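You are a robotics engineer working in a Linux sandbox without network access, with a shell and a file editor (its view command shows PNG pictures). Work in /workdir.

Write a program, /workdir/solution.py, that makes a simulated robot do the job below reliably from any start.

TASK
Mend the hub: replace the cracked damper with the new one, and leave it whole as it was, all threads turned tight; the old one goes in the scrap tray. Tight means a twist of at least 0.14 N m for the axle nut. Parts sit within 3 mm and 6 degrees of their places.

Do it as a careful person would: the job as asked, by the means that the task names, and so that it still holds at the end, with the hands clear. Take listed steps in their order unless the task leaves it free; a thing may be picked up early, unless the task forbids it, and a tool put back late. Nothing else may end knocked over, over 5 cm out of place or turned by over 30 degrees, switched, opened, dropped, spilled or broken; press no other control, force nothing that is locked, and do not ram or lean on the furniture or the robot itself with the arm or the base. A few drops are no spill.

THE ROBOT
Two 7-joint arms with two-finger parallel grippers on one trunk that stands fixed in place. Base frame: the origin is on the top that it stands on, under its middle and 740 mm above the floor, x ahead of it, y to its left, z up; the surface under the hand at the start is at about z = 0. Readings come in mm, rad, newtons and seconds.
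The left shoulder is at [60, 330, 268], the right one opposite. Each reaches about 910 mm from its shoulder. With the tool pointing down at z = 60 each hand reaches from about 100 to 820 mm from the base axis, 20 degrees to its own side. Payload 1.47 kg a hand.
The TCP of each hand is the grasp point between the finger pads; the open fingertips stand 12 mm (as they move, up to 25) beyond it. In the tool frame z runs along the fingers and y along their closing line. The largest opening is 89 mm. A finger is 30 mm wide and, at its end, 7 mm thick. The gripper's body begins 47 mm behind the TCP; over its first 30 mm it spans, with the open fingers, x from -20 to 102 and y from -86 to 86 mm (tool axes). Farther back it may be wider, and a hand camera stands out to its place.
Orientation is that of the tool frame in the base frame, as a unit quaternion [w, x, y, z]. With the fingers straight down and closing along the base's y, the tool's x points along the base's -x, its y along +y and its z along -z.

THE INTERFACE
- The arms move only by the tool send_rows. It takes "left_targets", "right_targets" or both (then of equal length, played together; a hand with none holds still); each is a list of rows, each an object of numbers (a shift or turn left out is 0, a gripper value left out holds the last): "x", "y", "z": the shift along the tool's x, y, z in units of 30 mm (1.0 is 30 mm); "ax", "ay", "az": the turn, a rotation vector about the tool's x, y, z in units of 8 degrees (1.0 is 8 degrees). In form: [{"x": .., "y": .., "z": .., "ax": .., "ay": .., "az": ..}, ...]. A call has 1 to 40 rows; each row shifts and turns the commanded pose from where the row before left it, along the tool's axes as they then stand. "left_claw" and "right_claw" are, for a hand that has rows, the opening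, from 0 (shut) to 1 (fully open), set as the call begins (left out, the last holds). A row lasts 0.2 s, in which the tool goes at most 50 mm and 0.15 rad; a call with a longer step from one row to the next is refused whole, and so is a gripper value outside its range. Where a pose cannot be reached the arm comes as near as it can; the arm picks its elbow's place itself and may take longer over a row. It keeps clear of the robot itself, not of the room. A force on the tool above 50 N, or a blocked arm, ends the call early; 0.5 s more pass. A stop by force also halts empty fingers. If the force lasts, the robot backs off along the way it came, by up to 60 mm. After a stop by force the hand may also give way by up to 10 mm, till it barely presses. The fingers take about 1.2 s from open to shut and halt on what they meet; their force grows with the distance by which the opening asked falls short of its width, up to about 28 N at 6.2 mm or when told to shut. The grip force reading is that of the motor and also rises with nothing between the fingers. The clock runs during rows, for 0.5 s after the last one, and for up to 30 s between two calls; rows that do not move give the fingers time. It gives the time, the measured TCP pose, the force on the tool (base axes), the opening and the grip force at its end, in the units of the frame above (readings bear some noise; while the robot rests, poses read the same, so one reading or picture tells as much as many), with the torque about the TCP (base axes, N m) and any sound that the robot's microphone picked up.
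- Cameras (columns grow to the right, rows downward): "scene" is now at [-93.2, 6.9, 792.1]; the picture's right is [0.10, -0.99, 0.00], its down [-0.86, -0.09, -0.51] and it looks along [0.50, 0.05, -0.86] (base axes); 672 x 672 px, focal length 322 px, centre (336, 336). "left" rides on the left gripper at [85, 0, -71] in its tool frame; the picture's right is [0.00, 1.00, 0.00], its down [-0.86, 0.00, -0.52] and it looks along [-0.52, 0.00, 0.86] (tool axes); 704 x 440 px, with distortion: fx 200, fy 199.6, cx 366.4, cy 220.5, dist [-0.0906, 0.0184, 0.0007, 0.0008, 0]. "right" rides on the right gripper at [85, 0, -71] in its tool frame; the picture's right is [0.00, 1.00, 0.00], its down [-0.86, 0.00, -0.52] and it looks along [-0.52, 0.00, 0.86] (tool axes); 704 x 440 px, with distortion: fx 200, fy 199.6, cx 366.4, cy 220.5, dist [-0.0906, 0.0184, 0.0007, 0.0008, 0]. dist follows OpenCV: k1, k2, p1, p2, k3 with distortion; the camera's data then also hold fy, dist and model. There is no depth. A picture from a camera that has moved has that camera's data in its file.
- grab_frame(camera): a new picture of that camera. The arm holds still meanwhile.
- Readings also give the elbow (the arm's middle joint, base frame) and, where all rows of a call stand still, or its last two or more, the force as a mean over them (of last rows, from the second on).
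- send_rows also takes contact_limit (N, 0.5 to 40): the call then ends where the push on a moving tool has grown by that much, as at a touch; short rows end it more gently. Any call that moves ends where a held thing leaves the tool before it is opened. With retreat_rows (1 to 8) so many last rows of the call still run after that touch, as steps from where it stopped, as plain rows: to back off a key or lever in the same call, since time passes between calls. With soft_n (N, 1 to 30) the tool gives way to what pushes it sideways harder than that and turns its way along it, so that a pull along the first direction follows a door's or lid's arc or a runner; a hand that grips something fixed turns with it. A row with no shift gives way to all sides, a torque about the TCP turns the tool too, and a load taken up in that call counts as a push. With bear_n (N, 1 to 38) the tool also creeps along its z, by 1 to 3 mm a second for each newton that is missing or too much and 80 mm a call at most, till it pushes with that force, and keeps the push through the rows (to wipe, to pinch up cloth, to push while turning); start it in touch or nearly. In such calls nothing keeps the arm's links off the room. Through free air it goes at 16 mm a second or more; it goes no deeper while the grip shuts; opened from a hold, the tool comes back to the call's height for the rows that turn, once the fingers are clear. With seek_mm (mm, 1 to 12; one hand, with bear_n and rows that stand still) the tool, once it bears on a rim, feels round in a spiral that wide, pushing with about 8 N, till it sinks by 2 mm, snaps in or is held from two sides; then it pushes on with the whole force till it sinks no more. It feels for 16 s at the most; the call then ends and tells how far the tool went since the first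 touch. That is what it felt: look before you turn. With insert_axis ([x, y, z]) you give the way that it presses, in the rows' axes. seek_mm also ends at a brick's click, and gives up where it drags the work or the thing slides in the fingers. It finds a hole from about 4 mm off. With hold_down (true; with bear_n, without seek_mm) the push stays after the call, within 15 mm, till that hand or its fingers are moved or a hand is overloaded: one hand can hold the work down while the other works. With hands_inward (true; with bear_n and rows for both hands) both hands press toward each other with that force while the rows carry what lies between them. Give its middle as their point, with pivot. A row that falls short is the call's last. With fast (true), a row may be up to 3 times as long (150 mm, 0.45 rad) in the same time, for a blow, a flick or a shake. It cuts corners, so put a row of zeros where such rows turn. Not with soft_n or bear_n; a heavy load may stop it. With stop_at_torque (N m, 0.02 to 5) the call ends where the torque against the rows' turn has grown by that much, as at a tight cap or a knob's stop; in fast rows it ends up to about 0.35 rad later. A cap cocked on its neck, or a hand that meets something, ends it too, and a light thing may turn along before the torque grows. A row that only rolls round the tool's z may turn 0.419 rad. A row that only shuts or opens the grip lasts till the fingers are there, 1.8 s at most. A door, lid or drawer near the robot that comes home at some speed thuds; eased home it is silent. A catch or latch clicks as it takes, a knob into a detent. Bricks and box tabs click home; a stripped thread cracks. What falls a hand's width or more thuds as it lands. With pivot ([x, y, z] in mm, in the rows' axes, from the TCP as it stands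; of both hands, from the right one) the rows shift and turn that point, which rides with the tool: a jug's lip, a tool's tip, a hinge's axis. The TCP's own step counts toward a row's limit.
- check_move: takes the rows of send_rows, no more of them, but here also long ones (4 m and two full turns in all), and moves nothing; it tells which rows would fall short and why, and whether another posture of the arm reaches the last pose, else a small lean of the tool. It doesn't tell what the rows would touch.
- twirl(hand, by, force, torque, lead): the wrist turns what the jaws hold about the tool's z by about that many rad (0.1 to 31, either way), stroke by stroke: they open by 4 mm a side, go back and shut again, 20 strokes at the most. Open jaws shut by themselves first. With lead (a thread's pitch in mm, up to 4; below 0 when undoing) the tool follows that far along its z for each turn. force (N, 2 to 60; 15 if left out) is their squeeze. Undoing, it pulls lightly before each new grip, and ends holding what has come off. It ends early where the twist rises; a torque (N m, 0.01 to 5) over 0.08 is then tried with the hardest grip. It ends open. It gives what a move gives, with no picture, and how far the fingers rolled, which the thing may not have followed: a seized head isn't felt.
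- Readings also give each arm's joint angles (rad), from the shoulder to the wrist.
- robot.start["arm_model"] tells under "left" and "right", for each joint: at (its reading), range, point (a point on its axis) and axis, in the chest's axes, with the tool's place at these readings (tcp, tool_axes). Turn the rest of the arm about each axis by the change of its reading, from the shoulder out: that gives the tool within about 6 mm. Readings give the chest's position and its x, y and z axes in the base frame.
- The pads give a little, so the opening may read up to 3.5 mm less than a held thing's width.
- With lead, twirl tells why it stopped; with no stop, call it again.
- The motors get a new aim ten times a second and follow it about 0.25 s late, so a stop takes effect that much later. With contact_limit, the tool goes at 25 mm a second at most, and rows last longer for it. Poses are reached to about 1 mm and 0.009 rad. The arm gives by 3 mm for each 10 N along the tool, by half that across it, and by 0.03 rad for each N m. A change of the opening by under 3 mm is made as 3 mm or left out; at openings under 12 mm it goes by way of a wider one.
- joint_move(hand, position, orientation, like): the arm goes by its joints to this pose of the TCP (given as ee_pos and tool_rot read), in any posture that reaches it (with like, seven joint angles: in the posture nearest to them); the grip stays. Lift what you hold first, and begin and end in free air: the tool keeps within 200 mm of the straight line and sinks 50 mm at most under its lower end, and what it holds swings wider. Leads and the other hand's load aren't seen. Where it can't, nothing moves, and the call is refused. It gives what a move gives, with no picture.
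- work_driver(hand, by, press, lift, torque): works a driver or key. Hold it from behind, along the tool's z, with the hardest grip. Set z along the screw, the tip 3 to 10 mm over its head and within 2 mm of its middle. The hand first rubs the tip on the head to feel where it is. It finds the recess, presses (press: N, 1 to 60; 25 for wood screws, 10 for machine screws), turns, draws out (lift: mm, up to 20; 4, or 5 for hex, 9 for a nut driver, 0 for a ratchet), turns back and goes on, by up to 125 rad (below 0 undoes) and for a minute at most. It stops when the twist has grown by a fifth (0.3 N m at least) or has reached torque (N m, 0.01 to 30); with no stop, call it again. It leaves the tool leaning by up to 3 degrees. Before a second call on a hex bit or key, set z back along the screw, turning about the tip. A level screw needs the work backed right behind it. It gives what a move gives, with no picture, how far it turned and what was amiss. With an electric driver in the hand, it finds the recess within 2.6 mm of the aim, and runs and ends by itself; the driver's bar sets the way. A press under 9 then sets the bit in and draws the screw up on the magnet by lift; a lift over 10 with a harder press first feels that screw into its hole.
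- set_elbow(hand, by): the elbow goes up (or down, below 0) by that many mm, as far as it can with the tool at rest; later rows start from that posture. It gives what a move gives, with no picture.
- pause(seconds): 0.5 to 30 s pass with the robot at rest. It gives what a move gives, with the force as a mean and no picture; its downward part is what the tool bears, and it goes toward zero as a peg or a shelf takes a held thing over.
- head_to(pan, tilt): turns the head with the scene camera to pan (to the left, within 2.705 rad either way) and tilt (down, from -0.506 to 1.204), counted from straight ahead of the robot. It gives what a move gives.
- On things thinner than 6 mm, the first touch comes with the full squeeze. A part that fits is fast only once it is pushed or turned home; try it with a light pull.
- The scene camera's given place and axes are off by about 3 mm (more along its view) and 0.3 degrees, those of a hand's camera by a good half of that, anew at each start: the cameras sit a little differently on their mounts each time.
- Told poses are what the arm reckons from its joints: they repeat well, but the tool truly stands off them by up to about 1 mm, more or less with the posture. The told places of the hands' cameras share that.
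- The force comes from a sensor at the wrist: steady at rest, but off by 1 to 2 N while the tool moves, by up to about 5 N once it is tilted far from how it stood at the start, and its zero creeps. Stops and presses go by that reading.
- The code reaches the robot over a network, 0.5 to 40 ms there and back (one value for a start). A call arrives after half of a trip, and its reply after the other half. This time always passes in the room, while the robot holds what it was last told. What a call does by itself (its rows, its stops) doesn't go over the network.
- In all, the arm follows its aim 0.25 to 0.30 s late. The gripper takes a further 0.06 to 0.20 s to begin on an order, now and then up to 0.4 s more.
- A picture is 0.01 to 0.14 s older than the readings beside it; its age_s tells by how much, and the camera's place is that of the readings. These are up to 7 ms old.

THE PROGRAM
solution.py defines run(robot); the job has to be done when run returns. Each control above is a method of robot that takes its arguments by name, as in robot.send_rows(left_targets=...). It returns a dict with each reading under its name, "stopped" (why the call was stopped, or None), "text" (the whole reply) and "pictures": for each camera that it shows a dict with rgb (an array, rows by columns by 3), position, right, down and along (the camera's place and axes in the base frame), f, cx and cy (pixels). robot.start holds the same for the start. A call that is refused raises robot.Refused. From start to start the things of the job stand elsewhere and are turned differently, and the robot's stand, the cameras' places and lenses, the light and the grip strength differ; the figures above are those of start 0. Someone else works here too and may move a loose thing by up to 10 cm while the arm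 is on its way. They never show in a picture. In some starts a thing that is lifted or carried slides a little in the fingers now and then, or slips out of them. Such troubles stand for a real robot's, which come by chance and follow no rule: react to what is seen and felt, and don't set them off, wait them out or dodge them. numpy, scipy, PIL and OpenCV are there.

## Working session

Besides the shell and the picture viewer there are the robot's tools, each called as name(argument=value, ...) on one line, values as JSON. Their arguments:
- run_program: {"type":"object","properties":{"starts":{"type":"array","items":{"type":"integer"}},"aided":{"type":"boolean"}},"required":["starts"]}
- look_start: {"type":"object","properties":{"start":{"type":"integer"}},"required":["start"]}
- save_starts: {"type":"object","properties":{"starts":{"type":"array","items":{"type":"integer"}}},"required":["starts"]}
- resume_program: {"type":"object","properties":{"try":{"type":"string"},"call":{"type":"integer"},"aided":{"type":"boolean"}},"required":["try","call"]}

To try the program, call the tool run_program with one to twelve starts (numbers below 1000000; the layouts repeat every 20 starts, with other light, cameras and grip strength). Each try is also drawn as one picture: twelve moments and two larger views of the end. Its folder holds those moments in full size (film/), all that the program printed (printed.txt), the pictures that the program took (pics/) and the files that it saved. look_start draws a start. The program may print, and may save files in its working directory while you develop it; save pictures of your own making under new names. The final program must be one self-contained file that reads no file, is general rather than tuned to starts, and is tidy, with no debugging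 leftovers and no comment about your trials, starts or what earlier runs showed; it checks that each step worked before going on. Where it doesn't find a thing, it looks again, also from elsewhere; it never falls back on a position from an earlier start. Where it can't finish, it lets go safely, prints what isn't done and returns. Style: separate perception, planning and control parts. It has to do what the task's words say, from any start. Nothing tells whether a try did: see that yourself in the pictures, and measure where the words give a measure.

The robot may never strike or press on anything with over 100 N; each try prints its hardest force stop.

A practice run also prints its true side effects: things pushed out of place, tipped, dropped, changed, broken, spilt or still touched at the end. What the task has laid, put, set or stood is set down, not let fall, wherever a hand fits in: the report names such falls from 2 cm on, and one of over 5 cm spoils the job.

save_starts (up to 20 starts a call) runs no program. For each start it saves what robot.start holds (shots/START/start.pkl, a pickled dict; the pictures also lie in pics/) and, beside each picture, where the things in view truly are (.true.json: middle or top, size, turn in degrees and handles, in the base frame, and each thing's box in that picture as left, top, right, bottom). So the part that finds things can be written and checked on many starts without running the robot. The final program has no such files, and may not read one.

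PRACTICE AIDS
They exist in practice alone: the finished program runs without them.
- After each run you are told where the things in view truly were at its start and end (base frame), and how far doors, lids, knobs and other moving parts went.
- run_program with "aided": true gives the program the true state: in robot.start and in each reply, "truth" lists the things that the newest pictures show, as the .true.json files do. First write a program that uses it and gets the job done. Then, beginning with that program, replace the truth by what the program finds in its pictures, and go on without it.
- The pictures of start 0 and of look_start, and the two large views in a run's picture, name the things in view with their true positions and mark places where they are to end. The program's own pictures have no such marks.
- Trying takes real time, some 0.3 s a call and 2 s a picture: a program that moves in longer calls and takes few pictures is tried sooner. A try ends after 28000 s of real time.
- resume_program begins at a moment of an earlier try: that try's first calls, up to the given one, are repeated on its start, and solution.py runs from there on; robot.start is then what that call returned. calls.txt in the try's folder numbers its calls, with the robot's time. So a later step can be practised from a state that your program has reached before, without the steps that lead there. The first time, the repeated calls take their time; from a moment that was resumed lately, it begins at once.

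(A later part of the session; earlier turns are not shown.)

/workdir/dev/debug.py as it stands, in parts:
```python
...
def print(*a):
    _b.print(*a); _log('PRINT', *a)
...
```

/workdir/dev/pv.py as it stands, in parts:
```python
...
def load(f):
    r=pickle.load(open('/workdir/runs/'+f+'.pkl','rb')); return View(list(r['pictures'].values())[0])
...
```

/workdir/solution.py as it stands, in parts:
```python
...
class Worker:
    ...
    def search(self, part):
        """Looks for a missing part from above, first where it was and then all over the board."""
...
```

```bash
cd /workdir; awk '/===== fit the new damper/{f=1} f' runs/038_start61/log.txt | cut -c1-215 | head -120
```

```text
[651] ===== fit the new damper
[651] saved state at call 192 step 7
[651] plan (152.4,-55.2,12.0 h-7.9 t0.0) ('right', '(166.3,-57.1,46.3 h172.1 t0.0)', 70.0, 2.37)
[672]    . set_e r 0 {'by': 200} (205.4,-232.7,210.0 h149.7 t0.0) F [0.2, -0.4, 0.3] Tz 0.0 w 88.4 J 0.8 -1.2 -0.2 2.9 -0.2 1.4 -1.9 ez 423 STOP out of reach ['right : row 1']
[674]    . send_ r 12 {'right_claw': 0.9101123595505618} (165.4,-55.8,91.0 h172.1 t0.5) F [0.2, -0.4, 0.4] Tz 0.0 w 80.3 J 1.1 -0.4 0.1 2.8 0.1 0.7 -1.8 ez 561  
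[674] look 69 right (165.2,-57.3,91.0 h172.1 t0.5)
[674] find new damper near (152.4,-55.2,12.0 h-7.9 t0.0) 30 -> (152.3,-55.4,12.1 h-8.0 t0.0) m 0.56 tint [-0.01 -0.05] 
[676]    . send_ r 1  (165.6,-56.0,83.5 h172.1 t0.2) F [0.0, -0.3, -0.1] Tz 0.0 w 80.3 J 1.1 -0.3 0.1 2.8 0.1 0.6 -1.8 ez 562  
[676] look 70 right (165.4,-57.5,83.5 h172.1 t0.2)
[676] find new damper near (152.3,-55.4,12.1 h-8.0 t0.0) 30 -> (152.5,-55.4,12.3 h-7.8 t0.0) m 0.55 tint [-0.01 -0.03] 
[679]    . send_ r 8 {'contact_limit': 6} (166.1,-56.4,46.7 h172.1 t0.4) F [-0.2, -0.4, 0.2] Tz 0.0 w 80.3 J 1.1 -0.2 0.1 2.9 0.1 0.5 -1.8 ez 566  
[681]    . send_ r 1 {'right_claw': 0.0} (166.6,-56.4,47.7 h172.3 t0.3) F [-0.7, -2.0, 2.8] Tz 0.0 w 70.0 J 1.1 -0.2 0.1 2.9 0.1 0.5 -1.9 ez 566  
[682]    . send_ r 3  (166.6,-56.0,64.2 h172.3 t0.3) F [-0.1, -0.4, 0.1] Tz 0.0 w 70.0 J 1.1 -0.3 0.1 2.9 0.1 0.5 -1.9 ez 565  
[688]    . send_ r 27  (195.7,-243.2,163.7 h45.6 t0.2) F [-0.1, -0.3, 0.0] Tz -0.01 w 70.0 J 0.4 -1.3 0.2 3.0 0.2 1.4 -0.4 ez 395  
[688] look 71 right (195.5,-244.7,163.7 h45.6 t0.2)
[688] held new damper exp (205.4,-234.7,128.3 h-134.5 t0.1) -> (205.2,-234.2,129.6 h-134.4 t8.0) m 0.57 
[688] hub False (234.1,-206.0,0.0 h0.4 t0.0) m 0.73 []
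[691]    . send_ r 1  (193.2,-246.7,150.2 h45.4 t8.2) F [0.2, -0.6, -0.5] Tz 0.0 w 70.0 J 1.0 -1.7 -0.5 3.2 -0.5 1.6 0.2 ez 264  
[693]    . send_ r 13 {'contact_limit': 4.0} (194.0,-245.1,129.8 h45.4 t8.2) F [0.2, -0.8, -0.1] Tz 0.0 w 70.0 J 1.3 -2.0 -0.8 3.2 -0.9 1.9 0.5 ez 173 STOP out of reach ['right : row 8 (row 8: joint 2, 4 at its end 
[693] PRINT Mishap: the right hand did not get to its goal: out of reach.
[694]    . set_e r 0 {'by': 200} (194.0,-245.1,129.8 h45.4 t8.2) F [0.1, -0.5, 0.0] Tz -0.01 w 70.0 J 1.3 -2.0 -0.8 3.2 -0.9 1.9 0.5 ez 173 STOP out of reach ['right : row 1']
[698]    . send_ r 19  (351.0,-47.5,76.4 h45.4 t8.2) F [-0.1, -0.6, -0.4] Tz 0.01 w 70.0 J 2.3 -0.7 -1.6 2.5 -1.1 0.8 0.8 ez 489  
[699]    . send_ r 1  (351.0,-47.2,66.4 h45.4 t8.2) F [0.1, -0.5, -0.5] Tz 0.01 w 70.0 J 2.3 -0.7 -1.6 2.5 -1.1 0.8 0.8 ez 489  
[701]    . send_ r 11 {'contact_limit': 4.0} (351.4,-46.9,46.8 h45.4 t8.2) F [-0.2, -0.6, -0.1] Tz 0.0 w 70.0 J 2.4 -0.7 -1.7 2.5 -1.2 0.7 0.8 ez 485 STOP stopped in row 10 (right hand): the force on the tool change
[702]    . send_ r 1 {'right_claw': 0.9101123595505618} (351.4,-46.8,46.8 h45.4 t8.2) F [0.0, -0.7, 0.2] Tz 0.0 w 80.3 J 2.4 -0.7 -1.7 2.5 -1.2 0.7 0.8 ez 485  
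[704]    . send_ r 3  (346.1,-51.5,90.6 h45.4 t8.2) F [0.3, -0.5, -0.1] Tz 0.0 w 80.3 J 2.2 -0.7 -1.5 2.5 -1.1 0.8 0.7 ez 494  
[707]    . send_ r 13  (309.6,-457.7,330.7 h-0.1 t0.2) F [0.1, -0.2, 0.1] Tz 0.0 w 80.3 J 1.1 -1.3 -0.7 2.2 -0.7 2.0 0.5 ez 388  
[711]    . send_ l 14 {'left_claw': 1.0} (234.4,-120.2,226.8 h-89.9 t0.4) F [-0.2, -0.2, -0.7] Tz 0.0 w 88.9 J 1.1 0.0 0.1 2.0 -0.0 1.1 -0.4 ez 558  
[711] look 72 left (234.4,-120.2,226.8 h-89.9 t0.4)
[711] hub False (233.7,-206.0,0.0 h0.2 t0.0) m 0.75 []
[711] ===== fit the new damper
[711] saved state at call 213 step 7
[711] saved state at call 213 step 7
[716]    . send_ l 14  (309.5,458.8,331.3 h0.0 t0.1) F [-0.2, -0.2, -1.2] Tz 0.0 w 88.9 J 0.4 -0.9 -0.6 2.3 -0.4 1.6 0.0 ez 492  
[717]    . set_e r 0 {'by': 200} (310.0,-457.3,330.8 h0.0 t0.3) F [-0.1, -0.2, 0.3] Tz 0.0 w 80.3 J -0.1 -0.7 -0.3 2.3 -0.2 1.5 -0.3 ez 523 STOP out of reach ['right : row 1']
[721]    . send_ r 12 {'right_claw': 1.0} (390.4,-19.0,225.5 h29.9 t0.2) F [0.0, -0.5, 0.2] Tz 0.0 w 88.4 J 0.3 -0.1 0.4 2.1 0.0 1.1 0.2 ez 563  
[721] look 73 right (390.2,-20.5,225.5 h29.9 t0.2)
[721] suspects new damper 8 ['(378.7,114.8,30.1 h0.0 t77.9)']  46s
[755]    . send_ r 12  (310.2,-458.2,329.7 h0.2 t0.2) F [-0.1, -0.6, 0.3] Tz 0.0 w 88.4 J -0.1 -0.7 -0.3 2.3 -0.2 1.5 -0.3 ez 524  
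[758]    . send_ l 12 {'left_claw': 1.0} (390.2,114.2,104.4 h-29.7 t0.3) F [-0.1, 0.0, -1.2] Tz 0.0 w 88.9 J 0.9 -0.0 -0.3 2.5 -0.0 0.7 0.1 ez 563  
[758] look 74 left (390.2,114.2,104.4 h-29.7 t0.3)
[762]    . send_ l 16 {'left_claw': 1.0} (390.4,114.2,104.4 h-150.3 t0.3) F [-0.2, -0.2, -1.1] Tz 0.0 w 88.9 J 0.9 -0.0 -0.4 2.5 -0.0 0.7 -2.0 ez 563  
[762] look 75 left (390.4,114.2,104.4 h-150.3 t0.3)
[770]    . send_ l 33 {'left_claw': 1.0} (390.5,115.3,104.4 h90.2 t0.2) F [-0.1, 0.0, -1.3] Tz 0.0 w 88.9 J 0.7 -0.0 -0.1 2.5 -0.0 0.7 2.2 ez 563  
[770] look 76 left (390.5,115.3,104.4 h90.2 t0.2)
[770] locate new damper lead [390. 115.  28.] None   19s
[792]    . send_ l 14  (308.6,460.3,330.0 h0.2 t0.4) F [-0.2, -0.2, -1.0] Tz 0.0 w 88.9 J 0.6 -1.0 -0.7 2.3 -0.5 1.7 0.2 ez 465  
[797]    . send_ r 14 {'right_claw': 1.0} (360.2,-35.5,105.6 h30.0 t0.1) F [0.1, 0.0, 0.3] Tz -0.01 w 88.4 J 0.3 0.0 0.5 2.4 -0.0 0.7 0.3 ez 559  
[797] look 77 right (360.0,-37.0,105.6 h30.0 t0.1)
[800]    . send_ r 16 {'right_claw': 1.0} (360.6,-34.6,106.0 h150.0 t0.2) F [0.0, -0.4, 0.5] Tz -0.01 w 88.4 J 0.3 0.0 0.5 2.4 -0.0 0.7 -1.8 ez 559  
[800] look 78 right (360.4,-36.1,106.0 h150.0 t0.2)
[807]    . send_ r 30 {'right_claw': 1.0} (360.5,-34.8,105.9 h-90.2 t0.1) F [0.4, -0.2, 0.2] Tz -0.01 w 88.4 J 0.4 0.0 0.4 2.4 -0.0 0.7 2.4 ez 559  
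[807] look 79 right (360.3,-36.3,105.9 h-90.2 t0.1)
[807] locate new damper lead [360. -36.  30.] (361.8,-37.0,12.4 h-134.9 t0.0) mid [361.8 -37.   24.4] up [-0.  0.  1.] tilt 0 m 0.72  21s
[807] plan (361.8,-37.0,12.4 h-134.9 t0.0) ('right', '(351.9,-46.9,46.6 h45.1 t0.0)', 70.0, np.float64(4.91))
[832]    . send_ r 18 {'right_claw': 0.9101123595505618} (353.0,-45.5,91.8 h45.0 t0.2) F [0.1, -0.4, 0.7] Tz -0.01 w 80.3 J 0.3 0.0 0.4 2.5 -0.0 0.7 0.0 ez 560  
[832] look 80 right (352.8,-47.0,91.8 h45.0 t0.2)
[832] find new damper near (361.8,-37.0,12.4 h-134.9 t0.0) 30 -> (362.0,-36.8,12.2 h-134.8 t0.0) m 0.64 tint [-0.01 -0.03] 
[834]    . send_ r 1  (352.1,-44.8,83.2 h45.2 t0.1) F [0.3, -0.5, 0.5] Tz -0.01 w 80.3 J 0.3 0.0 0.4 2.5 -0.0 0.6 0.0 ez 558  
[834] look 81 right (351.9,-46.3,83.2 h45.2 t0.1)
[834] find new damper near (362.0,-36.8,12.2 h-134.8 t0.0) 30 -> (361.7,-36.7,12.2 h-134.9 t0.0) m 0.62 tint [-0.02 -0.03] 
[837]    . send_ r 8 {'contact_limit': 6} (352.6,-45.2,46.4 h45.2 t0.1) F [0.4, -0.6, 0.3] Tz -0.01 w 80.3 J 0.4 0.2 0.4 2.5 -0.1 0.5 0.1 ez 550  
[839]    . send_ r 1 {'right_claw': 0.0} (352.9,-45.1,47.4 h45.0 t0.1) F [-0.7, -0.9, 2.9] Tz -0.01 w 70.0 J 0.4 0.2 0.4 2.5 -0.1 0.5 0.1 ez 550  
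[840]    . send_ r 3  (353.1,-45.1,63.7 h45.0 t0.1) F [0.2, -0.2, 0.0] Tz -0.01 w 70.0 J 0.3 0.1 0.4 2.5 -0.1 0.6 0.0 ez 554  
[844]    . send_ r 19  (197.1,-242.9,163.6 h45.0 t0.1) F [0.0, -0.6, -0.1] Tz -0.01 w 69.5 J 0.4 -1.3 0.1 3.0 0.1 1.4 -0.4 ez 400  
[844] look 82 right (196.9,-244.4,163.6 h45.0 t0.1)
[844] held new damper exp (206.4,-235.0,128.4 h-134.9 t0.0) -> (205.9,-235.2,129.6 h-138.6 t9.9) m 0.59 
[844] hub False (234.0,-205.9,0.0 h0.5 t0.0) m 0.72 []
[846]    . send_ r 2  (194.4,-247.5,149.9 h49.1 t9.9) F [0.0, -0.9, 0.2] Tz 0.0 w 69.5 J 1.1 -1.9 -0.6 3.2 -0.6 1.7 0.2 ez 228  
[848]    . send_ r 13 {'contact_limit': 4.0} (195.8,-245.9,136.9 h49.1 t10.0) F [-1.5, 1.9, 0.6] Tz 0.02 w 69.5 J 1.2 -2.0 -0.8 3.2 -0.9 1.8 0.4 ez 172 STOP out of reach ['right : row 6 (row 6: joint 2, 4 at its end
[848] PRINT Mishap: the right hand did not get to its goal: out of reach.
[849]    . set_e r 0 {'by': 200} (195.8,-245.9,136.9 h49.1 t9.9) F [-1.8, 1.9, 0.6] Tz 0.01 w 69.5 J 1.2 -2.0 -0.8 3.2 -0.9 1.8 0.4 ez 172 STOP out of reach ['right : row 1']
[852]    . send_ r 18  (313.0,-97.0,230.0 h49.0 t9.7) F [0.9, -0.3, 0.6] Tz 0.01 w 16.7 J 1.9 -1.0 -0.9 2.5 -0.8 1.3 0.6 ez 451 STOP stopped in row 11 (right hand): the held thing left the tool; the commanded pose i
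[854]    . send_ r 1 {'right_claw': 0.9101123595505618} (312.9,-97.0,229.5 h49.0 t9.6) F [-0.1, -0.5, 0.3] Tz 0.0 w 80.3 J 1.9 -1.0 -0.9 2.5 -0.8 1.3 0.6 ez 451  
[854] PRINT Mishap: the new damper slipped out of the fingers.
[855]    . set_e r 0 {'by': 200} (312.8,-96.8,229.7 h49.0 t9.6) F [0.4, -0.7, 0.3] Tz 0.01 w 80.3 J 1.1 -0.6 -0.4 2.6 -0.2 1.0 0.1 ez 537 STOP out of reach ['right : row 1']
[858]    . send_ r 10  (310.0,-458.8,329.4 h0.1 t0.4) F [0.0, -0.6, 0.8] Tz -0.01 w 80.3 J 0.6 -0.9 -0.6 2.3 -0.5 1.7 0.1 ez 477  
[859]    . set_e l 0 {'by': 200} (308.7,460.3,329.7 h0.3 t0.4) F [-0.1, 0.0, -1.2] Tz 0.0 w 88.9 J -0.0 -0.7 -0.3 2.3 -0.2 1.5 -0.2 ez 522 STOP out of reach ['left : row 1']
[863]    . send_ l 14 {'left_claw': 1.0} (233.3,-121.9,224.8 h-90.0 t0.2) F [-0.2, -0.1, -1.3] Tz -0.01 w 88.9 J 0.6 0.1 0.6 2.0 -0.0 1.1 -0.3 ez 558  
[863] look 83 left (233.3,-121.9,224.8 h-90.0 t0.2)
[863] hub False (233.8,-205.7,0.0 h0.1 t0.0) m 0.74 []
[863] ===== fit the new damper
[863] saved state at call 250 step 7
[863] saved state at call 250 step 7
[867]    . send_ l 14  (309.4,459.5,330.1 h-0.2 t0.2) F [-0.2, 0.1, -0.9] Tz -0.01 w 88.9 J -0.0 -0.7 -0.3 2.3 -0.2 1.5 -0.3 ez 521  
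[868]    . set_e r 0 {'by': 200} (310.3,-458.3,329.5 h0.1 t0.1) F [0.3, -0.3, 0.1] Tz -0.01 w 80.3 J -0.1 -0.7 -0.3 2.3 -0.2 1.5 -0.3 ez 522 STOP out of reach ['right : row 1']
[871]    . send_ r 10 {'right_claw': 1.0} (350.9,-67.7,224.5 h29.8 t0.3) F [0.2, -0.9, 0.6] Tz -0.01 w 88.4 J 0.3 -0.3 0.4 2.3 0.1 1.1 0.1 ez 563  
[871] look 84 right (350.7,-69.2,224.5 h29.8 t0.3)
[871] suspects new damper 13 ['(319.4,-54.9,51.9 h67.4 t75.8)']  43s
[902]    . send_ r 2 {'right_claw': 1.0} (328.9,-61.0,141.7 h30.0 t0.1) F [0.2, -0.5, -0.2] Tz -0.01 w 88.4 J 0.4 -0.2 0.4 2.5 0.1 0.8 0.2 ez 565  
[902] look 85 right (328.7,-62.5,141.7 h30.0 t0.1)
[906]    . send_ r 16 {'right_claw': 1.0} (329.4,-61.5,141.7 h149.9 t0.2) F [0.1, -0.7, 0.3] Tz -0.01 w 88.4 J 0.6 -0.2 0.2 2.5 0.1 0.8 -1.9 ez 565  
[906] look 86 right (329.2,-63.0,141.7 h149.9 t0.2)
[913]    . send_ r 30 {'right_claw': 1.0} (328.8,-61.4,141.7 h-90.2 t0.3) F [0.2, -0.6, 0.5] Tz -0.01 w 88.4 J 0.1 -0.2 0.6 2.5 0.2 0.8 2.2 ez 563  
[913] look 87 right (328.6,-62.9,141.7 h-90.2 t0.3)
[913] locate new damper lead [328. -62.  49.] (302.9,-73.0,29.7 h146.6 t90.0) mid [312.9 -79.6  29.7] up [ 1. -0.  0.] tilt 90 m 0.59  19s
[913] plan (302.9,-73.0,29.7 h146.6 t90.0) None
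[913] plan (302.9,-73.0,29.7 h146.6 t90.0) ('right', '(314.3,-80.4,45.2 h-33.4 t45.0)', 70.0, 3.75)
[937]    . send_ r 21 {'right_claw': 0.9438202247191011} (341.3,-97.2,77.7 h-33.2 t44.9) F [-0.2, -0.8, -0.9] Tz -0.12 w 84.5 J 0.3 0.3 0.1 2.3 0.6 1.2 0.5 ez 535  
[937] look 88 right (341.1,-98.7,77.7 h-33.2 t44.9)
[937] find new damper near (302.9,-73.0,29.7 h146.6 t90.0) 30 -> (301.4,-72.2,29.8 h146.5 t90.0) m 0.72 tint [-0.08 -0.06] 
[939]    . send_ r 1  (334.6,-92.8,70.9 h-33.3 t44.8) F [0.1, 0.1, -0.8] Tz -0.01 w 84.5 J 0.3 0.3 0.1 2.3 0.6 1.2 0.5 ez 535  
[939] look 89 right (334.4,-94.3,70.9 h-33.3 t44.8)
[939] find new damper near (301.4,-72.2,29.8 h146.5 t90.0) 30 -> (302.0,-72.0,30.0 h146.0 t90.0) m 0.74 tint [-0.06 -0.05] 
[942]    . send_ r 8 {'contact_limit': 6} (321.8,-82.9,54.7 h-33.7 t45.0) F [-1.7, 2.5, -0.7] Tz -0.17 w 84.0 J 0.3 0.3 0.1 2.3 0.7 1.1 0.5 ez 533 STOP stopped in row 7 (right hand): the force on the tool changed by
[942]    . send_ r 1  (340.4,-97.9,78.9 h-34.2 t44.8) F [0.2, -0.1, -0.5] Tz -0.02 w 84.5 J 0.3 0.3 0.1 2.3 0.6 1.2 0.5 ez 537  
[942] PRINT Mishap: the fingers met something on the way down to the new damper.
[947]    . send_ r 17  (310.6,-458.6,331.1 h0.1 t0.1) F [0.0, -0.3, 0.1] Tz -0.01 w 84.5 J 0.1 -0.7 -0.4 2.3 -0.2 1.5 -0.2 ez 519  
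[951]    . send_ l 14 {'left_claw': 1.0} (232.6,-118.9,224.6 h-90.0 t0.4) F [-0.3, -0.1, -1.0] Tz -0.01 w 88.9 J 0.6 0.1 0.6 2.0 -0.0 1.1 -0.3 ez 558  
[951] look 90 left (232.6,-118.9,224.6 h-90.0 t0.4)
[951] hub False (233.8,-206.2,0.0 h-0.1 t0.0) m 0.77 []
[951] ===== fit the new damper
[951] saved state at call 269 step 7
[951] saved state at call 269 step 7
[955]    . send_ l 14  (309.6,459.7,329.6 h0.0 t0.1) F [-0.2, -0.3, -0.9] Tz -0.01 w 88.9 J -0.1 -0.7 -0.3 2.3 -0.2 1.5 -0.3 ez 523  
[958]    . send_ r 10 {'right_claw': 1.0} (317.5,-44.0,225.3 h59.7 t0.2) F [0.0, -0.3, 0.6] Tz -0.01 w 88.4 J 0.6 -0.3 0.2 2.3 0.1 1.1 -0.3 ez 564  
[958] look 91 right (317.3,-45.5,225.3 h59.7 t0.2)
[958] suspects new damper 20 ['(291.5,-89.8,41.8 h-145.3 t89.0)']  42s
[990]    . send_ r 4 {'right_claw': 1.0} (302.6,-95.8,135.4 h60.0 t0.3) F [0.2, -0.3, 0.2] Tz -0.01 w 88.4 J 0.6 -0.3 0.2 2.6 0.1 0.8 -0.3 ez 563  
[990] look 92 right (302.4,-97.3,135.4 h60.0 t0.3)
```

```bash
cd /workdir; for s in runs/026_start* runs/037_start* runs/038_start*; do echo -n "${s#runs/} "; grep -h "held new damper\|held cracked" $s/log.txt | sed 's/.*held \(...\).* -> (\([^)]*\)).*/\1 \2/' | awk '{printf "%s %s %s | ",$1,$3,$4}'; echo; done; for s in 63 64 62; do awk '/===== fit the new damper/{f=1} f' runs/038_start$s/log.txt | grep -A6 "held new" | cut -c1-200; done; python3 -c "
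import pickle;d=pickle.load(open('/workdir/runs/038_start61/state0192.pkl','rb'));m=d['model']['right'];print(m)"
```

```text
026_start46 cra h-89.5 t0.3 | new h-140.7 t0.2 | 
026_start47 cra h-89.5 t0.5 | new h-135.4 t0.2 | new h-134.6 t0.2 | 
026_start48 cra h-90.2 t0.1 | new h-134.8 t0.2 | new h-135.3 t0.0 | new h-134.7 t0.1 | new h-134.8 t0.5 | new h-135.2 t0.5 | new h-134.9 t0.2 | new h-135.3 t0.1 | 
026_start49 cra h-89.5 t0.3 | new h-135.0 t0.2 | 
026_start50 cra h-90.5 t0.2 | new h-134.2 t0.3 | new h-135.4 t0.4 | new h-135.1 t0.1 | new h-134.6 t0.1 | new h-135.1 t0.1 | new h-134.9 t0.0 | new h-134.6 t0.0 | new h-135.4 t0.1 | new h-134.9 t0.1 | new h-134.6 t0.2 | new h-134.9 t0.1 | new h-135.1 t0.1 | new h-135.2 t0.2 | new h-134.6 t0.1 | 
026_start51 cra h-90.7 t0.0 | new h-134.8 t0.1 | 
026_start52 cra h-90.6 t0.1 | new h-134.7 t0.1 | 
026_start53 cra h-90.3 t0.3 | new h-134.4 t0.2 | 
026_start54 cra h-90.0 t0.3 | new h-134.2 t0.3 | new h-135.2 t0.2 | new h-134.5 t0.3 | new h-134.9 t0.3 | new h-134.9 t0.4 | new h-134.8 t0.2 | new h-134.6 t0.1 | new h-135.6 t0.2 | new h-135.2 t0.1 | new h-135.0 t0.2 | new h-134.8 t0.1 | new h-134.7 t0.1 | new h-135.3 t0.1 | new h-134.7 t0.1 | new h-134.7 t0.1 | new h-134.8 t0.2 | new h-135.3 t0.2 | new h-134.7 t0.1 | new h-134.9 t0.4 | 
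026_start55 cra h-90.3 t0.2 | new h-134.7 t0.2 | new h-134.7 t0.2 | new h-134.7 t0.3 | new h-134.8 t0.1 | new h-135.2 t0.1 | new h-134.2 t0.1 | new h-134.9 t0.2 | new h-135.2 t0.1 | new h-134.6 t0.0 | new h-134.9 t0.0 | new h-134.8 t0.0 | new h-134.4 t0.2 | new h-135.4 t0.3 | 
026_start56 cra h-90.5 t0.2 | new h-134.5 t0.2 | new h-135.2 t0.1 | 
026_start57 cra h-90.1 t0.4 | new h-134.5 t0.0 | 
037_start58 cra h-89.4 t0.2 | new h-134.1 t0.3 | 
037_start59 cra h-89.6 t0.2 | new h-134.5 t0.0 | 
037_start60 cra h-95.0 t0.3 | new h-129.2 t10.2 | 
037_start61 
037_start62 
037_start63 
037_start64 
037_start65 cra h-90.2 t0.3 | new h-134.7 t0.2 | 
037_start66 cra h-89.7 t0.2 | new h-133.1 t9.9 | new h-134.3 t10.6 | 
037_start67 cra h-89.8 t0.3 | new h-134.5 t0.3 | 
037_start68 cra h-89.1 t0.3 | new h-134.8 t7.2 | 
037_start69 cra h-89.7 t0.3 | new h-134.7 t0.4 | 
038_start47 cra h-90.7 t0.3 | new h-135.1 t0.2 | 
038_start50 cra h-89.7 t0.2 | new h-134.4 t0.2 | 
038_start61 cra h-89.7 t0.1 | new h-134.4 t8.0 | new h-138.6 t9.9 | 
038_start62 cra h-89.4 t0.1 | new h-135.2 t8.0 | 
038_start63 cra h-90.5 t0.2 | new h-134.9 t0.2 | 
038_start64 cra h-89.5 t0.2 | new h-134.8 t0.3 | 
[699] held new damper exp (205.1,-233.8,129.8 h-134.6 t0.2) -> (204.6,-233.2,129.8 h-134.9 t0.2) m 0.49 
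[699] hub False (233.5,-205.7,0.0 h0.1 t0.0) m 0.65 []
[700]    . send_ r 1  (196.9,-243.1,155.2 h45.3 t0.4) F [0.0, 0.4, 0.0] Tz 0.01 w 70.0 J 0.4 -1.3 0.1 3.1 0.1 1.4 -0.4 ez 398  
[704]    . send_ r 14 {'contact_limit': 4.0} (196.8,-242.8,123.9 h45.3 t0.4) F [0.2, 0.1, 0.7] Tz 0.01 w 70.0 J 1.3 -1.6 -0.8 3.1 -0.8 1.6 0.5 ez 300 STOP stopped in row 13 (right hand): the force on 
[705]    . send_ r 1 {'right_claw': 0.9101123595505618} (196.7,-242.8,123.8 h45.3 t0.4) F [0.2, 0.3, 0.4] Tz 0.01 w 80.5 J 1.3 -1.6 -0.8 3.1 -0.8 1.6 0.5 ez 300  
[706]    . send_ r 3  (196.6,-242.8,169.3 h45.4 t0.5) F [0.2, 0.3, -0.1] Tz 0.01 w 80.5 J 1.4 -1.6 -0.6 3.0 -0.6 1.7 0.5 ez 312  
[706] look 71 right (196.5,-243.6,169.4 h45.4 t0.5)
[690] held new damper exp (206.8,-233.1,128.2 h-134.5 t0.3) -> (206.8,-233.6,128.2 h-134.8 t0.3) m 0.56 
[690] hub False (235.1,-204.8,0.0 h0.5 t0.0) m 0.71 []
[692]    . send_ r 1  (195.7,-243.8,154.7 h45.3 t0.4) F [-0.3, 0.5, 0.0] Tz 0.0 w 70.0 J 0.4 -1.3 0.1 3.1 0.1 1.4 -0.3 ez 398  
[695]    . send_ r 13 {'contact_limit': 4.0} (195.4,-243.8,125.1 h45.2 t0.4) F [-0.9, 0.8, 1.1] Tz -0.01 w 70.0 J 1.3 -1.6 -0.8 3.1 -0.8 1.6 0.5 ez 296 STOP stopped in row 12 (right hand): the force o
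[696]    . send_ r 1 {'right_claw': 0.9101123595505618} (195.4,-243.8,125.0 h45.2 t0.5) F [0.0, 0.6, 0.2] Tz -0.01 w 80.8 J 1.3 -1.6 -0.8 3.1 -0.8 1.6 0.5 ez 296  
[698]    . send_ r 3  (195.6,-243.4,170.2 h45.3 t0.4) F [-0.1, 0.5, -0.1] Tz 0.0 w 80.8 J 1.4 -1.6 -0.6 3.0 -0.6 1.7 0.5 ez 309  
[698] look 71 right (197.3,-242.8,170.2 h45.3 t0.4)
[679] held new damper exp (255.9,-234.2,129.5 h-134.4 t0.2) -> (257.1,-234.2,130.4 h-135.2 t8.0) m 0.58 
[679] hub False (283.7,-205.5,0.0 h0.4 t0.0) m 0.63 []
[680]    . send_ r 1  (241.9,-247.7,151.2 h46.5 t7.9) F [0.0, -0.4, -1.0] Tz -0.01 w 70.0 J 0.2 -1.2 0.2 3.1 0.3 1.2 -0.6 ez 414  
[684]    . send_ r 13 {'contact_limit': 4.0} (241.6,-247.5,123.5 h46.5 t7.7) F [0.5, 0.0, -0.2] Tz 0.0 w 70.0 J 1.1 -1.6 -0.9 3.1 -1.0 1.5 0.3 ez 297 STOP stopped in row 11 (right hand): the force on 
[701]    . send_ r 3 {'bear_n': 4, 'seek_mm': 2} (243.5,-244.7,122.1 h45.0 t7.6) F [0.2, -1.9, 5.1] Tz -0.05 w 70.0 J 1.1 -1.5 -0.9 3.1 -0.9 1.4 0.3 ez 319  ['the right tool went since the first touch
[703]    . send_ r 1 {'right_claw': 0.9101123595505618} (243.5,-244.7,122.2 h45.0 t7.6) F [0.0, 0.1, -0.1] Tz 0.0 w 80.5 J 1.1 -1.5 -0.9 3.1 -0.9 1.4 0.3 ez 318  
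[704]    . send_ r 3  (237.7,-247.4,165.3 h45.0 t7.7) F [0.0, -0.1, -0.4] Tz 0.0 w 80.5 J 1.2 -1.6 -0.7 3.0 -0.8 1.5 0.3 ez 311  
{'at': [-1.25192, -0.38048, 0.71524, 1.93976, 0.24662, 1.49645, 2.54958], 'range': [[-3.05433, 3.05433], [-2.02458, 2.05949], [-3.05433, 3.05433], [-0.05236, 3.15905], [-3.05433, 3.05433], [-1.65806, 3.10669], [-3.05433, 3.05433]], 'point': [[60.0, -330.0, 0.0], [60.0, -330.0, 0.0], [25.9, -226.7, 272.1], [70.1, -250.8, 286.8], [368.8, -428.7, 336.6], [368.8, -428.7, 336.6], [431.9, -471.2, 239.7]], 'axis': [[0.0, 0.0, 1.0], [0.9496, 0.3135, 0.0], [-0.1164, 0.3526, 0.9285], [0.526, 0.8149, -0.2435], [0.8278, -0.5562, -0.0734], [0.5577, 0.83, -0.0001], [0.0008, -0.0006, -1.0]], 'slides': [False, False, False, False, False, False, False], 'tcp': [432.1, -471.3, 89.9], 'tool_axes': [[-1.0, -0.0004, -0.0008], [-0.0004, 1.0, -0.0006], [0.0008, -0.0006, -1.0]]}
```

```bash
cd /workdir; grep -H "held new damper.*TRUE" runs/0*/log.txt | sed 's/runs\///; s/\/log.txt//; s/held new damper exp//' | awk '{t=$NF; sub("t","",t); e=$9; print}' | python3 -c "
import sys,re
n=0
for l in sys.stdin:
    m=re.search(r'^(\S+?):.*\((.*?)\) -> (None|\(.*?\)).*TRUE (.*) t([\d.]+)',l)
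    if not m: continue
    et=float(m.group(2).split('t')[-1]); st=None if m.group(3)=='None' else float(m.group(3)[:-1].split('t')[-1]); tt=float(m.group(5)); n+=1
    if st is None or st>2 or tt>2: print(l.strip()[:170])
print(n)
"; diff /tmp/src_031/30_vision.py src/30_vision.py | head -30; ls /tmp/src_*; grep -n "swing" /tmp/src_*/30_vision.py runs/026_start46/solution.py | cut -c1-220
```

```text
011_start0:[360]  (255.5,-134.9,128.5 h-134.9 t0.1) -> (255.1,-134.7,129.0 h-135.1 t2.9) m 0.56 TRUE 255,-133,128 h-135 t0
018_start12:[421]  (204.5,-133.6,129.1 h-135.0 t0.0) -> (203.4,-136.2,127.0 h-140.6 t6.7) m 0.72 TRUE 205,-134,127 h-142 t1
019_start15:[960]  (254.9,-184.5,129.1 h-135.1 t0.2) -> (254.3,-185.2,128.8 h-135.2 t5.1) m 0.69 TRUE 256,-184,129/141 h-135 t0
020_start26:[387]  (205.7,-132.1,129.0 h-135.6 t0.2) -> (204.9,-131.8,129.0 h-134.1 t0.2) m 0.31 TRUE 205,-131,127/141 h-131 t4
020_start26:[392]  (206.7,-132.8,129.5 h-135.4 t0.2) -> (207.0,-132.5,129.5 h-134.1 t0.2) m 0.34 TRUE 207,-132,128/141 h-132 t4
020_start26:[398]  (206.3,-133.2,129.5 h-135.9 t0.1) -> (207.1,-133.2,129.5 h-134.3 t0.1) m 0.37 TRUE 206,-133,128/141 h-134 t4
020_start26:[403]  (206.8,-133.0,129.6 h-135.8 t0.3) -> (206.5,-133.0,129.6 h-135.1 t0.3) m 0.37 TRUE 206,-132,128/141 h-135 t4
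020_start26:[408]  (206.2,-133.2,129.4 h-135.5 t0.1) -> (206.2,-133.2,129.4 h-135.3 t0.1) m 0.37 TRUE 206,-133,128/141 h-135 t4
020_start27:[390]  (205.6,-184.2,128.2 h-135.2 t0.2) -> (203.9,-186.2,127.4 h-130.6 t8.1) m 0.75 TRUE 205,-184,126/139 h-130 t4
57
/tmp/src_012:
10_geometry.py
20_parts.py
30_vision.py
40_planning.py
50_control.py
60_job.py

/tmp/src_018:
10_geometry.py
20_parts.py
30_vision.py
40_planning.py
50_control.py
60_job.py

/tmp/src_019:
10_geometry.py
20_parts.py
30_vision.py
40_planning.py
50_control.py
60_job.py

/tmp/src_020b:
10_geometry.py
20_parts.py
30_vision.py
40_planning.py
50_control.py
60_job.py

/tmp/src_025:
10_geometry.py
20_parts.py
30_vision.py
40_planning.py
50_control.py
60_job.py

/tmp/src_031:
10_geometry.py
20_parts.py
30_vision.py
40_planning.py
50_control.py
60_job.py

/tmp/src_036:
10_geometry.py
20_parts.py
30_vision.py
40_planning.py
50_control.py
60_job.py
/tmp/src_018/30_vision.py:262:    seeds += [tool @ shift(*held[:3, 3]) @ turn("y", swing) @ shift(*-held[:3, 3]) @ held for swing in (-24, -12, 12, 24)]
/tmp/src_019/30_vision.py:311:    seeds += [tool @ shift(*held[:3, 3]) @ turn("y", swing) @ shift(*-held[:3, 3]) @ held for swing in (-24, -12, 12, 24)]
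/tmp/src_020b/30_vision.py:365:    cases += [(0.2, tool @ shift(*held[:3, 3]) @ turn("y", swing) @ shift(*-held[:3, 3]) @ held, (1.5, 1.5, 3, 4, 4, 1.5))
/tmp/src_020b/30_vision.py:366:              for swing in (-24, -12, 0, 12, 24)]
/tmp/src_025/30_vision.py:370:    cases += [(0.2, tool @ shift(*held[:3, 3]) @ turn("y", swing) @ shift(*-held[:3, 3]) @ held, (1.5, 1.5, 3, 4, 4, 1.5))
/tmp/src_025/30_vision.py:371:              for swing in (-24, -12, 0, 12, 24)]
/tmp/src_031/30_vision.py:376:    A soft part swings readily.
/tmp/src_031/30_vision.py:381:    cases += [(0.03 if part.squeezed else 0.2, tool @ shift(*held[:3, 3]) @ turn("y", swing) @ shift(*-held[:3, 3]) @ held,
/tmp/src_031/30_vision.py:382:               (1.5, 1.5, 3, 4, 4, 1.5)) for swing in (-24, -12, 0, 12, 24)]
/tmp/src_036/30_vision.py:376:    A soft part swings readily.
/tmp/src_036/30_vision.py:381:    cases += [(0.03 if part.squeezed else 0.2, tool @ shift(*held[:3, 3]) @ turn("y", swing) @ shift(*-held[:3, 3]) @ held,
/tmp/src_036/30_vision.py:382:               (1.5, 1.5, 3, 4, 4, 1.5)) for swing in (-24, -12, 0, 12, 24)]
runs/026_start46/solution.py:750:    cases += [(0.2, tool @ shift(*held[:3, 3]) @ turn("y", swing) @ shift(*-held[:3, 3]) @ held, (1.5, 1.5, 3, 4, 4, 1.5))
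runs/026_start46/solution.py:751:              for swing in (-24, -12, 0, 12, 24)]
runs/026_start46/solution.py:1041:    swing = wrap(bearing(hand.shoulder, backed(goal, WRIST)) - bearing(hand.shoulder, backed(start, WRIST)))
runs/026_start46/solution.py:1042:    spin = wrap(hand.twist + heading(goal) - heading(start) - swing) - hand.twist + swing
```

```bash
cd /workdir; ls runs | sed 's/_start.*//' | sort | uniq -c | tr '\n' ' '; echo; grep -H "held \(new\|cracked\) damper.*TRUE" runs/0*/log.txt | sed 's/runs\///; s/\/log.txt//' | awk -F: '{print $1}' | sed 's/_start.*//' | uniq -c | tr '\n' ' '; echo; for s in 48 50 55; do echo == $s; awk '/===== fit the new damper/{f=1} /===== refit the sprocket/{f=0} f' runs/026_start$s/log.txt | grep "held new\|contact_limit': 4\|seek\|PRINT\|^\S* plan" | cut -c1-170 | head -14; done
```

```text
      1 002       1 003       1 004       1 005       1 006       1 007       1 008       1 009       1 010       1 011       6 012      12 013       1 014       1 015       1 016       1 017       2 018      12 019      12 020       4 021       1 022       8 023       1 024       1 025      12 026       1 027       1 028       1 029       1 030       8 031       1 032       1 033       1 034       1 035       1 036      12 037       6 038 
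      2 011      19 013      12 018       5 019      32 020       7 021      19 023      11 031 
== 48
[386] plan (321.4,89.4,12.1 h69.2 t0.0) ('left', '(326.4,102.5,46.4 h-110.8 t0.0)', 70.0, 1.68)
[410] held new damper exp (205.5,-133.8,128.6 h-135.0 t0.2) -> (205.1,-134.0,126.0 h-134.8 t0.2) m 0.62 
[414]    . send_ l 13 {'contact_limit': 4.0} (194.5,-144.0,137.2 h45.0 t0.3) F [0.1, -3.0, -1.5] Tz -0.06 w 70.0 J 1.0 0.2 0.3 2.1 -0.1 0.9 2.1 ez 546 STOP stopped in row
[416] held new damper exp (206.0,-132.7,130.2 h-135.0 t0.0) -> (205.7,-132.8,130.2 h-135.3 t0.0) m 0.56 
[420]    . send_ l 14 {'contact_limit': 4.0} (195.2,-143.9,131.3 h45.4 t0.5) F [-1.4, -2.5, -1.2] Tz -0.04 w 70.0 J 1.0 0.2 0.3 2.1 -0.1 0.8 2.1 ez 545 STOP stopped in ro
[423] held new damper exp (206.0,-132.7,129.7 h-134.8 t0.1) -> (205.9,-132.6,129.6 h-134.7 t0.1) m 0.56 
[426]    . send_ l 13 {'contact_limit': 4.0} (197.4,-142.6,141.7 h47.0 t0.4) F [-0.2, 0.3, -0.3] Tz 0.01 w 70.0 J 1.0 0.2 0.3 2.1 -0.1 0.9 2.2 ez 547 STOP stopped in row 
[429] held new damper exp (205.9,-132.7,129.9 h-135.2 t0.5) -> (206.2,-132.6,129.9 h-134.8 t0.5) m 0.59 
[432]    . send_ l 13 {'contact_limit': 4.0} (194.4,-143.7,135.7 h43.4 t0.4) F [-0.1, -4.6, -5.5] Tz 0.09 w 69.6 J 1.0 0.2 0.3 2.1 -0.1 0.9 2.1 ez 546 STOP stopped in row
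[435] held new damper exp (206.1,-132.5,131.6 h-135.1 t0.5) -> (206.1,-132.6,131.6 h-135.2 t0.5) m 0.58 
[438]    . send_ l 14 {'contact_limit': 4.0} (197.1,-143.9,141.3 h47.8 t0.0) F [0.1, -0.1, 0.1] Tz 0.0 w 70.0 J 1.0 0.2 0.3 2.1 -0.1 0.9 2.2 ez 546 STOP stopped in row 8 
[440] held new damper exp (205.1,-132.2,128.9 h-134.8 t0.2) -> (205.4,-132.5,128.9 h-134.9 t0.2) m 0.57 
[444]    . send_ l 14 {'contact_limit': 4.0} (194.3,-141.5,141.3 h41.9 t0.6) F [0.1, -0.3, 0.6] Tz 0.01 w 70.0 J 1.0 0.2 0.3 2.1 -0.1 0.9 2.1 ez 548 STOP stopped in row 8
[445] PRINT Mishap: the new damper does not go into its place.
== 50
[390] plan (275.9,110.4,12.0 h-132.1 t0.0) ('right', '(266.5,100.0,46.3 h47.9 t0.0)', 70.0, 1.55)
[416] held new damper exp (206.9,-84.3,128.8 h-134.8 t0.3) -> (205.0,-85.2,126.3 h-134.2 t0.3) m 0.64 
[420]    . send_ r 14 {'contact_limit': 4.0} (196.9,-92.4,139.4 h45.2 t0.5) F [-1.2, -0.2, -0.1] Tz 0.0 w 69.9 J 0.9 -0.6 0.2 2.8 0.1 0.9 0.1 ez 541 STOP stopped in row 8
[422] held new damper exp (207.1,-84.2,129.5 h-135.2 t0.4) -> (207.0,-84.8,129.5 h-135.4 t0.4) m 0.60 
[426]    . send_ r 13 {'contact_limit': 4.0} (196.3,-92.5,138.8 h45.2 t0.3) F [-1.0, -0.2, -0.1] Tz -0.01 w 69.9 J 0.9 -0.6 0.2 2.8 0.1 0.9 0.1 ez 540 STOP stopped in row
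[428] held new damper exp (206.8,-84.4,129.0 h-135.0 t0.1) -> (206.8,-83.9,129.0 h-135.1 t0.1) m 0.64 
[432]    . send_ r 14 {'contact_limit': 4.0} (197.4,-92.2,140.1 h46.8 t0.3) F [-0.9, -0.2, 0.0] Tz 0.0 w 69.9 J 0.9 -0.6 0.2 2.8 0.1 0.9 0.1 ez 541 STOP stopped in row 8 
[434] held new damper exp (206.6,-84.1,128.6 h-134.6 t0.1) -> (206.5,-84.4,128.6 h-134.6 t0.1) m 0.62 
[437]    . send_ r 14 {'contact_limit': 4.0} (197.6,-91.8,140.0 h44.0 t0.3) F [-0.6, 0.1, 0.2] Tz -0.01 w 69.9 J 0.8 -0.6 0.2 2.8 0.1 0.9 0.2 ez 541 STOP stopped in row 8
[440] held new damper exp (206.4,-84.6,128.7 h-135.1 t0.1) -> (206.8,-84.4,128.8 h-135.1 t0.1) m 0.60 
[443]    . send_ r 13 {'contact_limit': 4.0} (197.9,-93.1,140.0 h48.4 t0.3) F [-1.1, -0.1, 0.6] Tz -0.01 w 69.9 J 0.9 -0.6 0.2 2.8 0.1 0.9 0.1 ez 541 STOP stopped in row 
[446] held new damper exp (207.4,-84.0,128.5 h-135.0 t0.1) -> (207.4,-84.1,128.5 h-134.9 t0.0) m 0.62 
[449]    . send_ r 13 {'contact_limit': 4.0} (196.2,-91.1,139.9 h42.3 t0.2) F [-0.9, -0.4, 0.8] Tz -0.01 w 69.9 J 0.8 -0.6 0.2 2.8 0.2 0.9 0.2 ez 540 STOP stopped in row 
[450] PRINT Mishap: the new damper does not go into its place.
== 55
[391] plan (258.5,14.5,12.1 h-116.6 t0.0) ('right', '(252.2,2.0,46.4 h63.4 t0.0)', 70.0, 1.57)
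[406] held new damper exp (255.7,-184.0,130.3 h-134.6 t0.2) -> (254.2,-184.5,128.5 h-134.7 t0.2) m 0.63 
[409]    . send_ r 13 {'contact_limit': 4.0} (247.7,-192.2,140.2 h45.2 t0.1) F [-0.2, 0.2, 0.2] Tz 0.0 w 70.1 J 0.6 -0.8 0.0 2.9 0.0 1.0 -0.2 ez 512 STOP stopped in row 8
[412] held new damper exp (256.2,-183.9,128.7 h-134.7 t0.2) -> (256.0,-184.0,128.7 h-134.7 t0.2) m 0.64 
[415]    . send_ r 14 {'contact_limit': 4.0} (247.4,-192.4,138.9 h45.2 t0.5) F [0.1, -0.1, 0.0] Tz 0.0 w 70.1 J 0.6 -0.8 0.0 3.0 0.0 1.0 -0.2 ez 510 STOP stopped in row 8
[418] held new damper exp (255.6,-183.1,129.3 h-134.7 t0.3) -> (255.4,-183.1,129.3 h-134.7 t0.3) m 0.62 
[421]    . send_ r 13 {'contact_limit': 4.0} (248.2,-191.3,141.8 h46.7 t0.0) F [0.0, -0.6, 1.3] Tz 0.0 w 70.1 J 0.6 -0.8 0.0 2.9 0.0 1.0 -0.2 ez 512 STOP stopped in row 7
[423] held new damper exp (256.5,-182.9,128.8 h-134.8 t0.1) -> (256.7,-182.9,128.8 h-134.8 t0.1) m 0.66 
[427]    . send_ r 14 {'contact_limit': 4.0} (247.2,-191.8,140.5 h44.0 t0.3) F [-0.3, -0.2, 0.5] Tz 0.02 w 70.1 J 0.6 -0.8 0.0 2.9 0.0 1.0 -0.2 ez 511 STOP stopped in row
[429] held new damper exp (255.8,-183.1,129.0 h-134.9 t0.1) -> (255.5,-183.2,129.0 h-135.2 t0.1) m 0.61 
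[433]    . send_ r 14 {'contact_limit': 4.0} (249.7,-192.5,142.1 h48.2 t0.1) F [0.2, 0.1, 0.9] Tz 0.01 w 70.1 J 0.6 -0.8 0.0 2.9 0.0 1.0 -0.2 ez 512 STOP stopped in row 8
[435] held new damper exp (255.6,-183.7,129.5 h-134.4 t0.1) -> (256.0,-183.5,129.5 h-134.2 t0.1) m 0.64 
[439]    . send_ r 13 {'contact_limit': 4.0} (246.3,-190.7,141.8 h42.1 t0.2) F [0.5, 0.3, 0.5] Tz 0.0 w 70.1 J 0.6 -0.8 0.1 2.9 0.0 1.0 -0.1 ez 510 STOP stopped in row 7 
[440] PRINT Mishap: the new damper does not go into its place.
```

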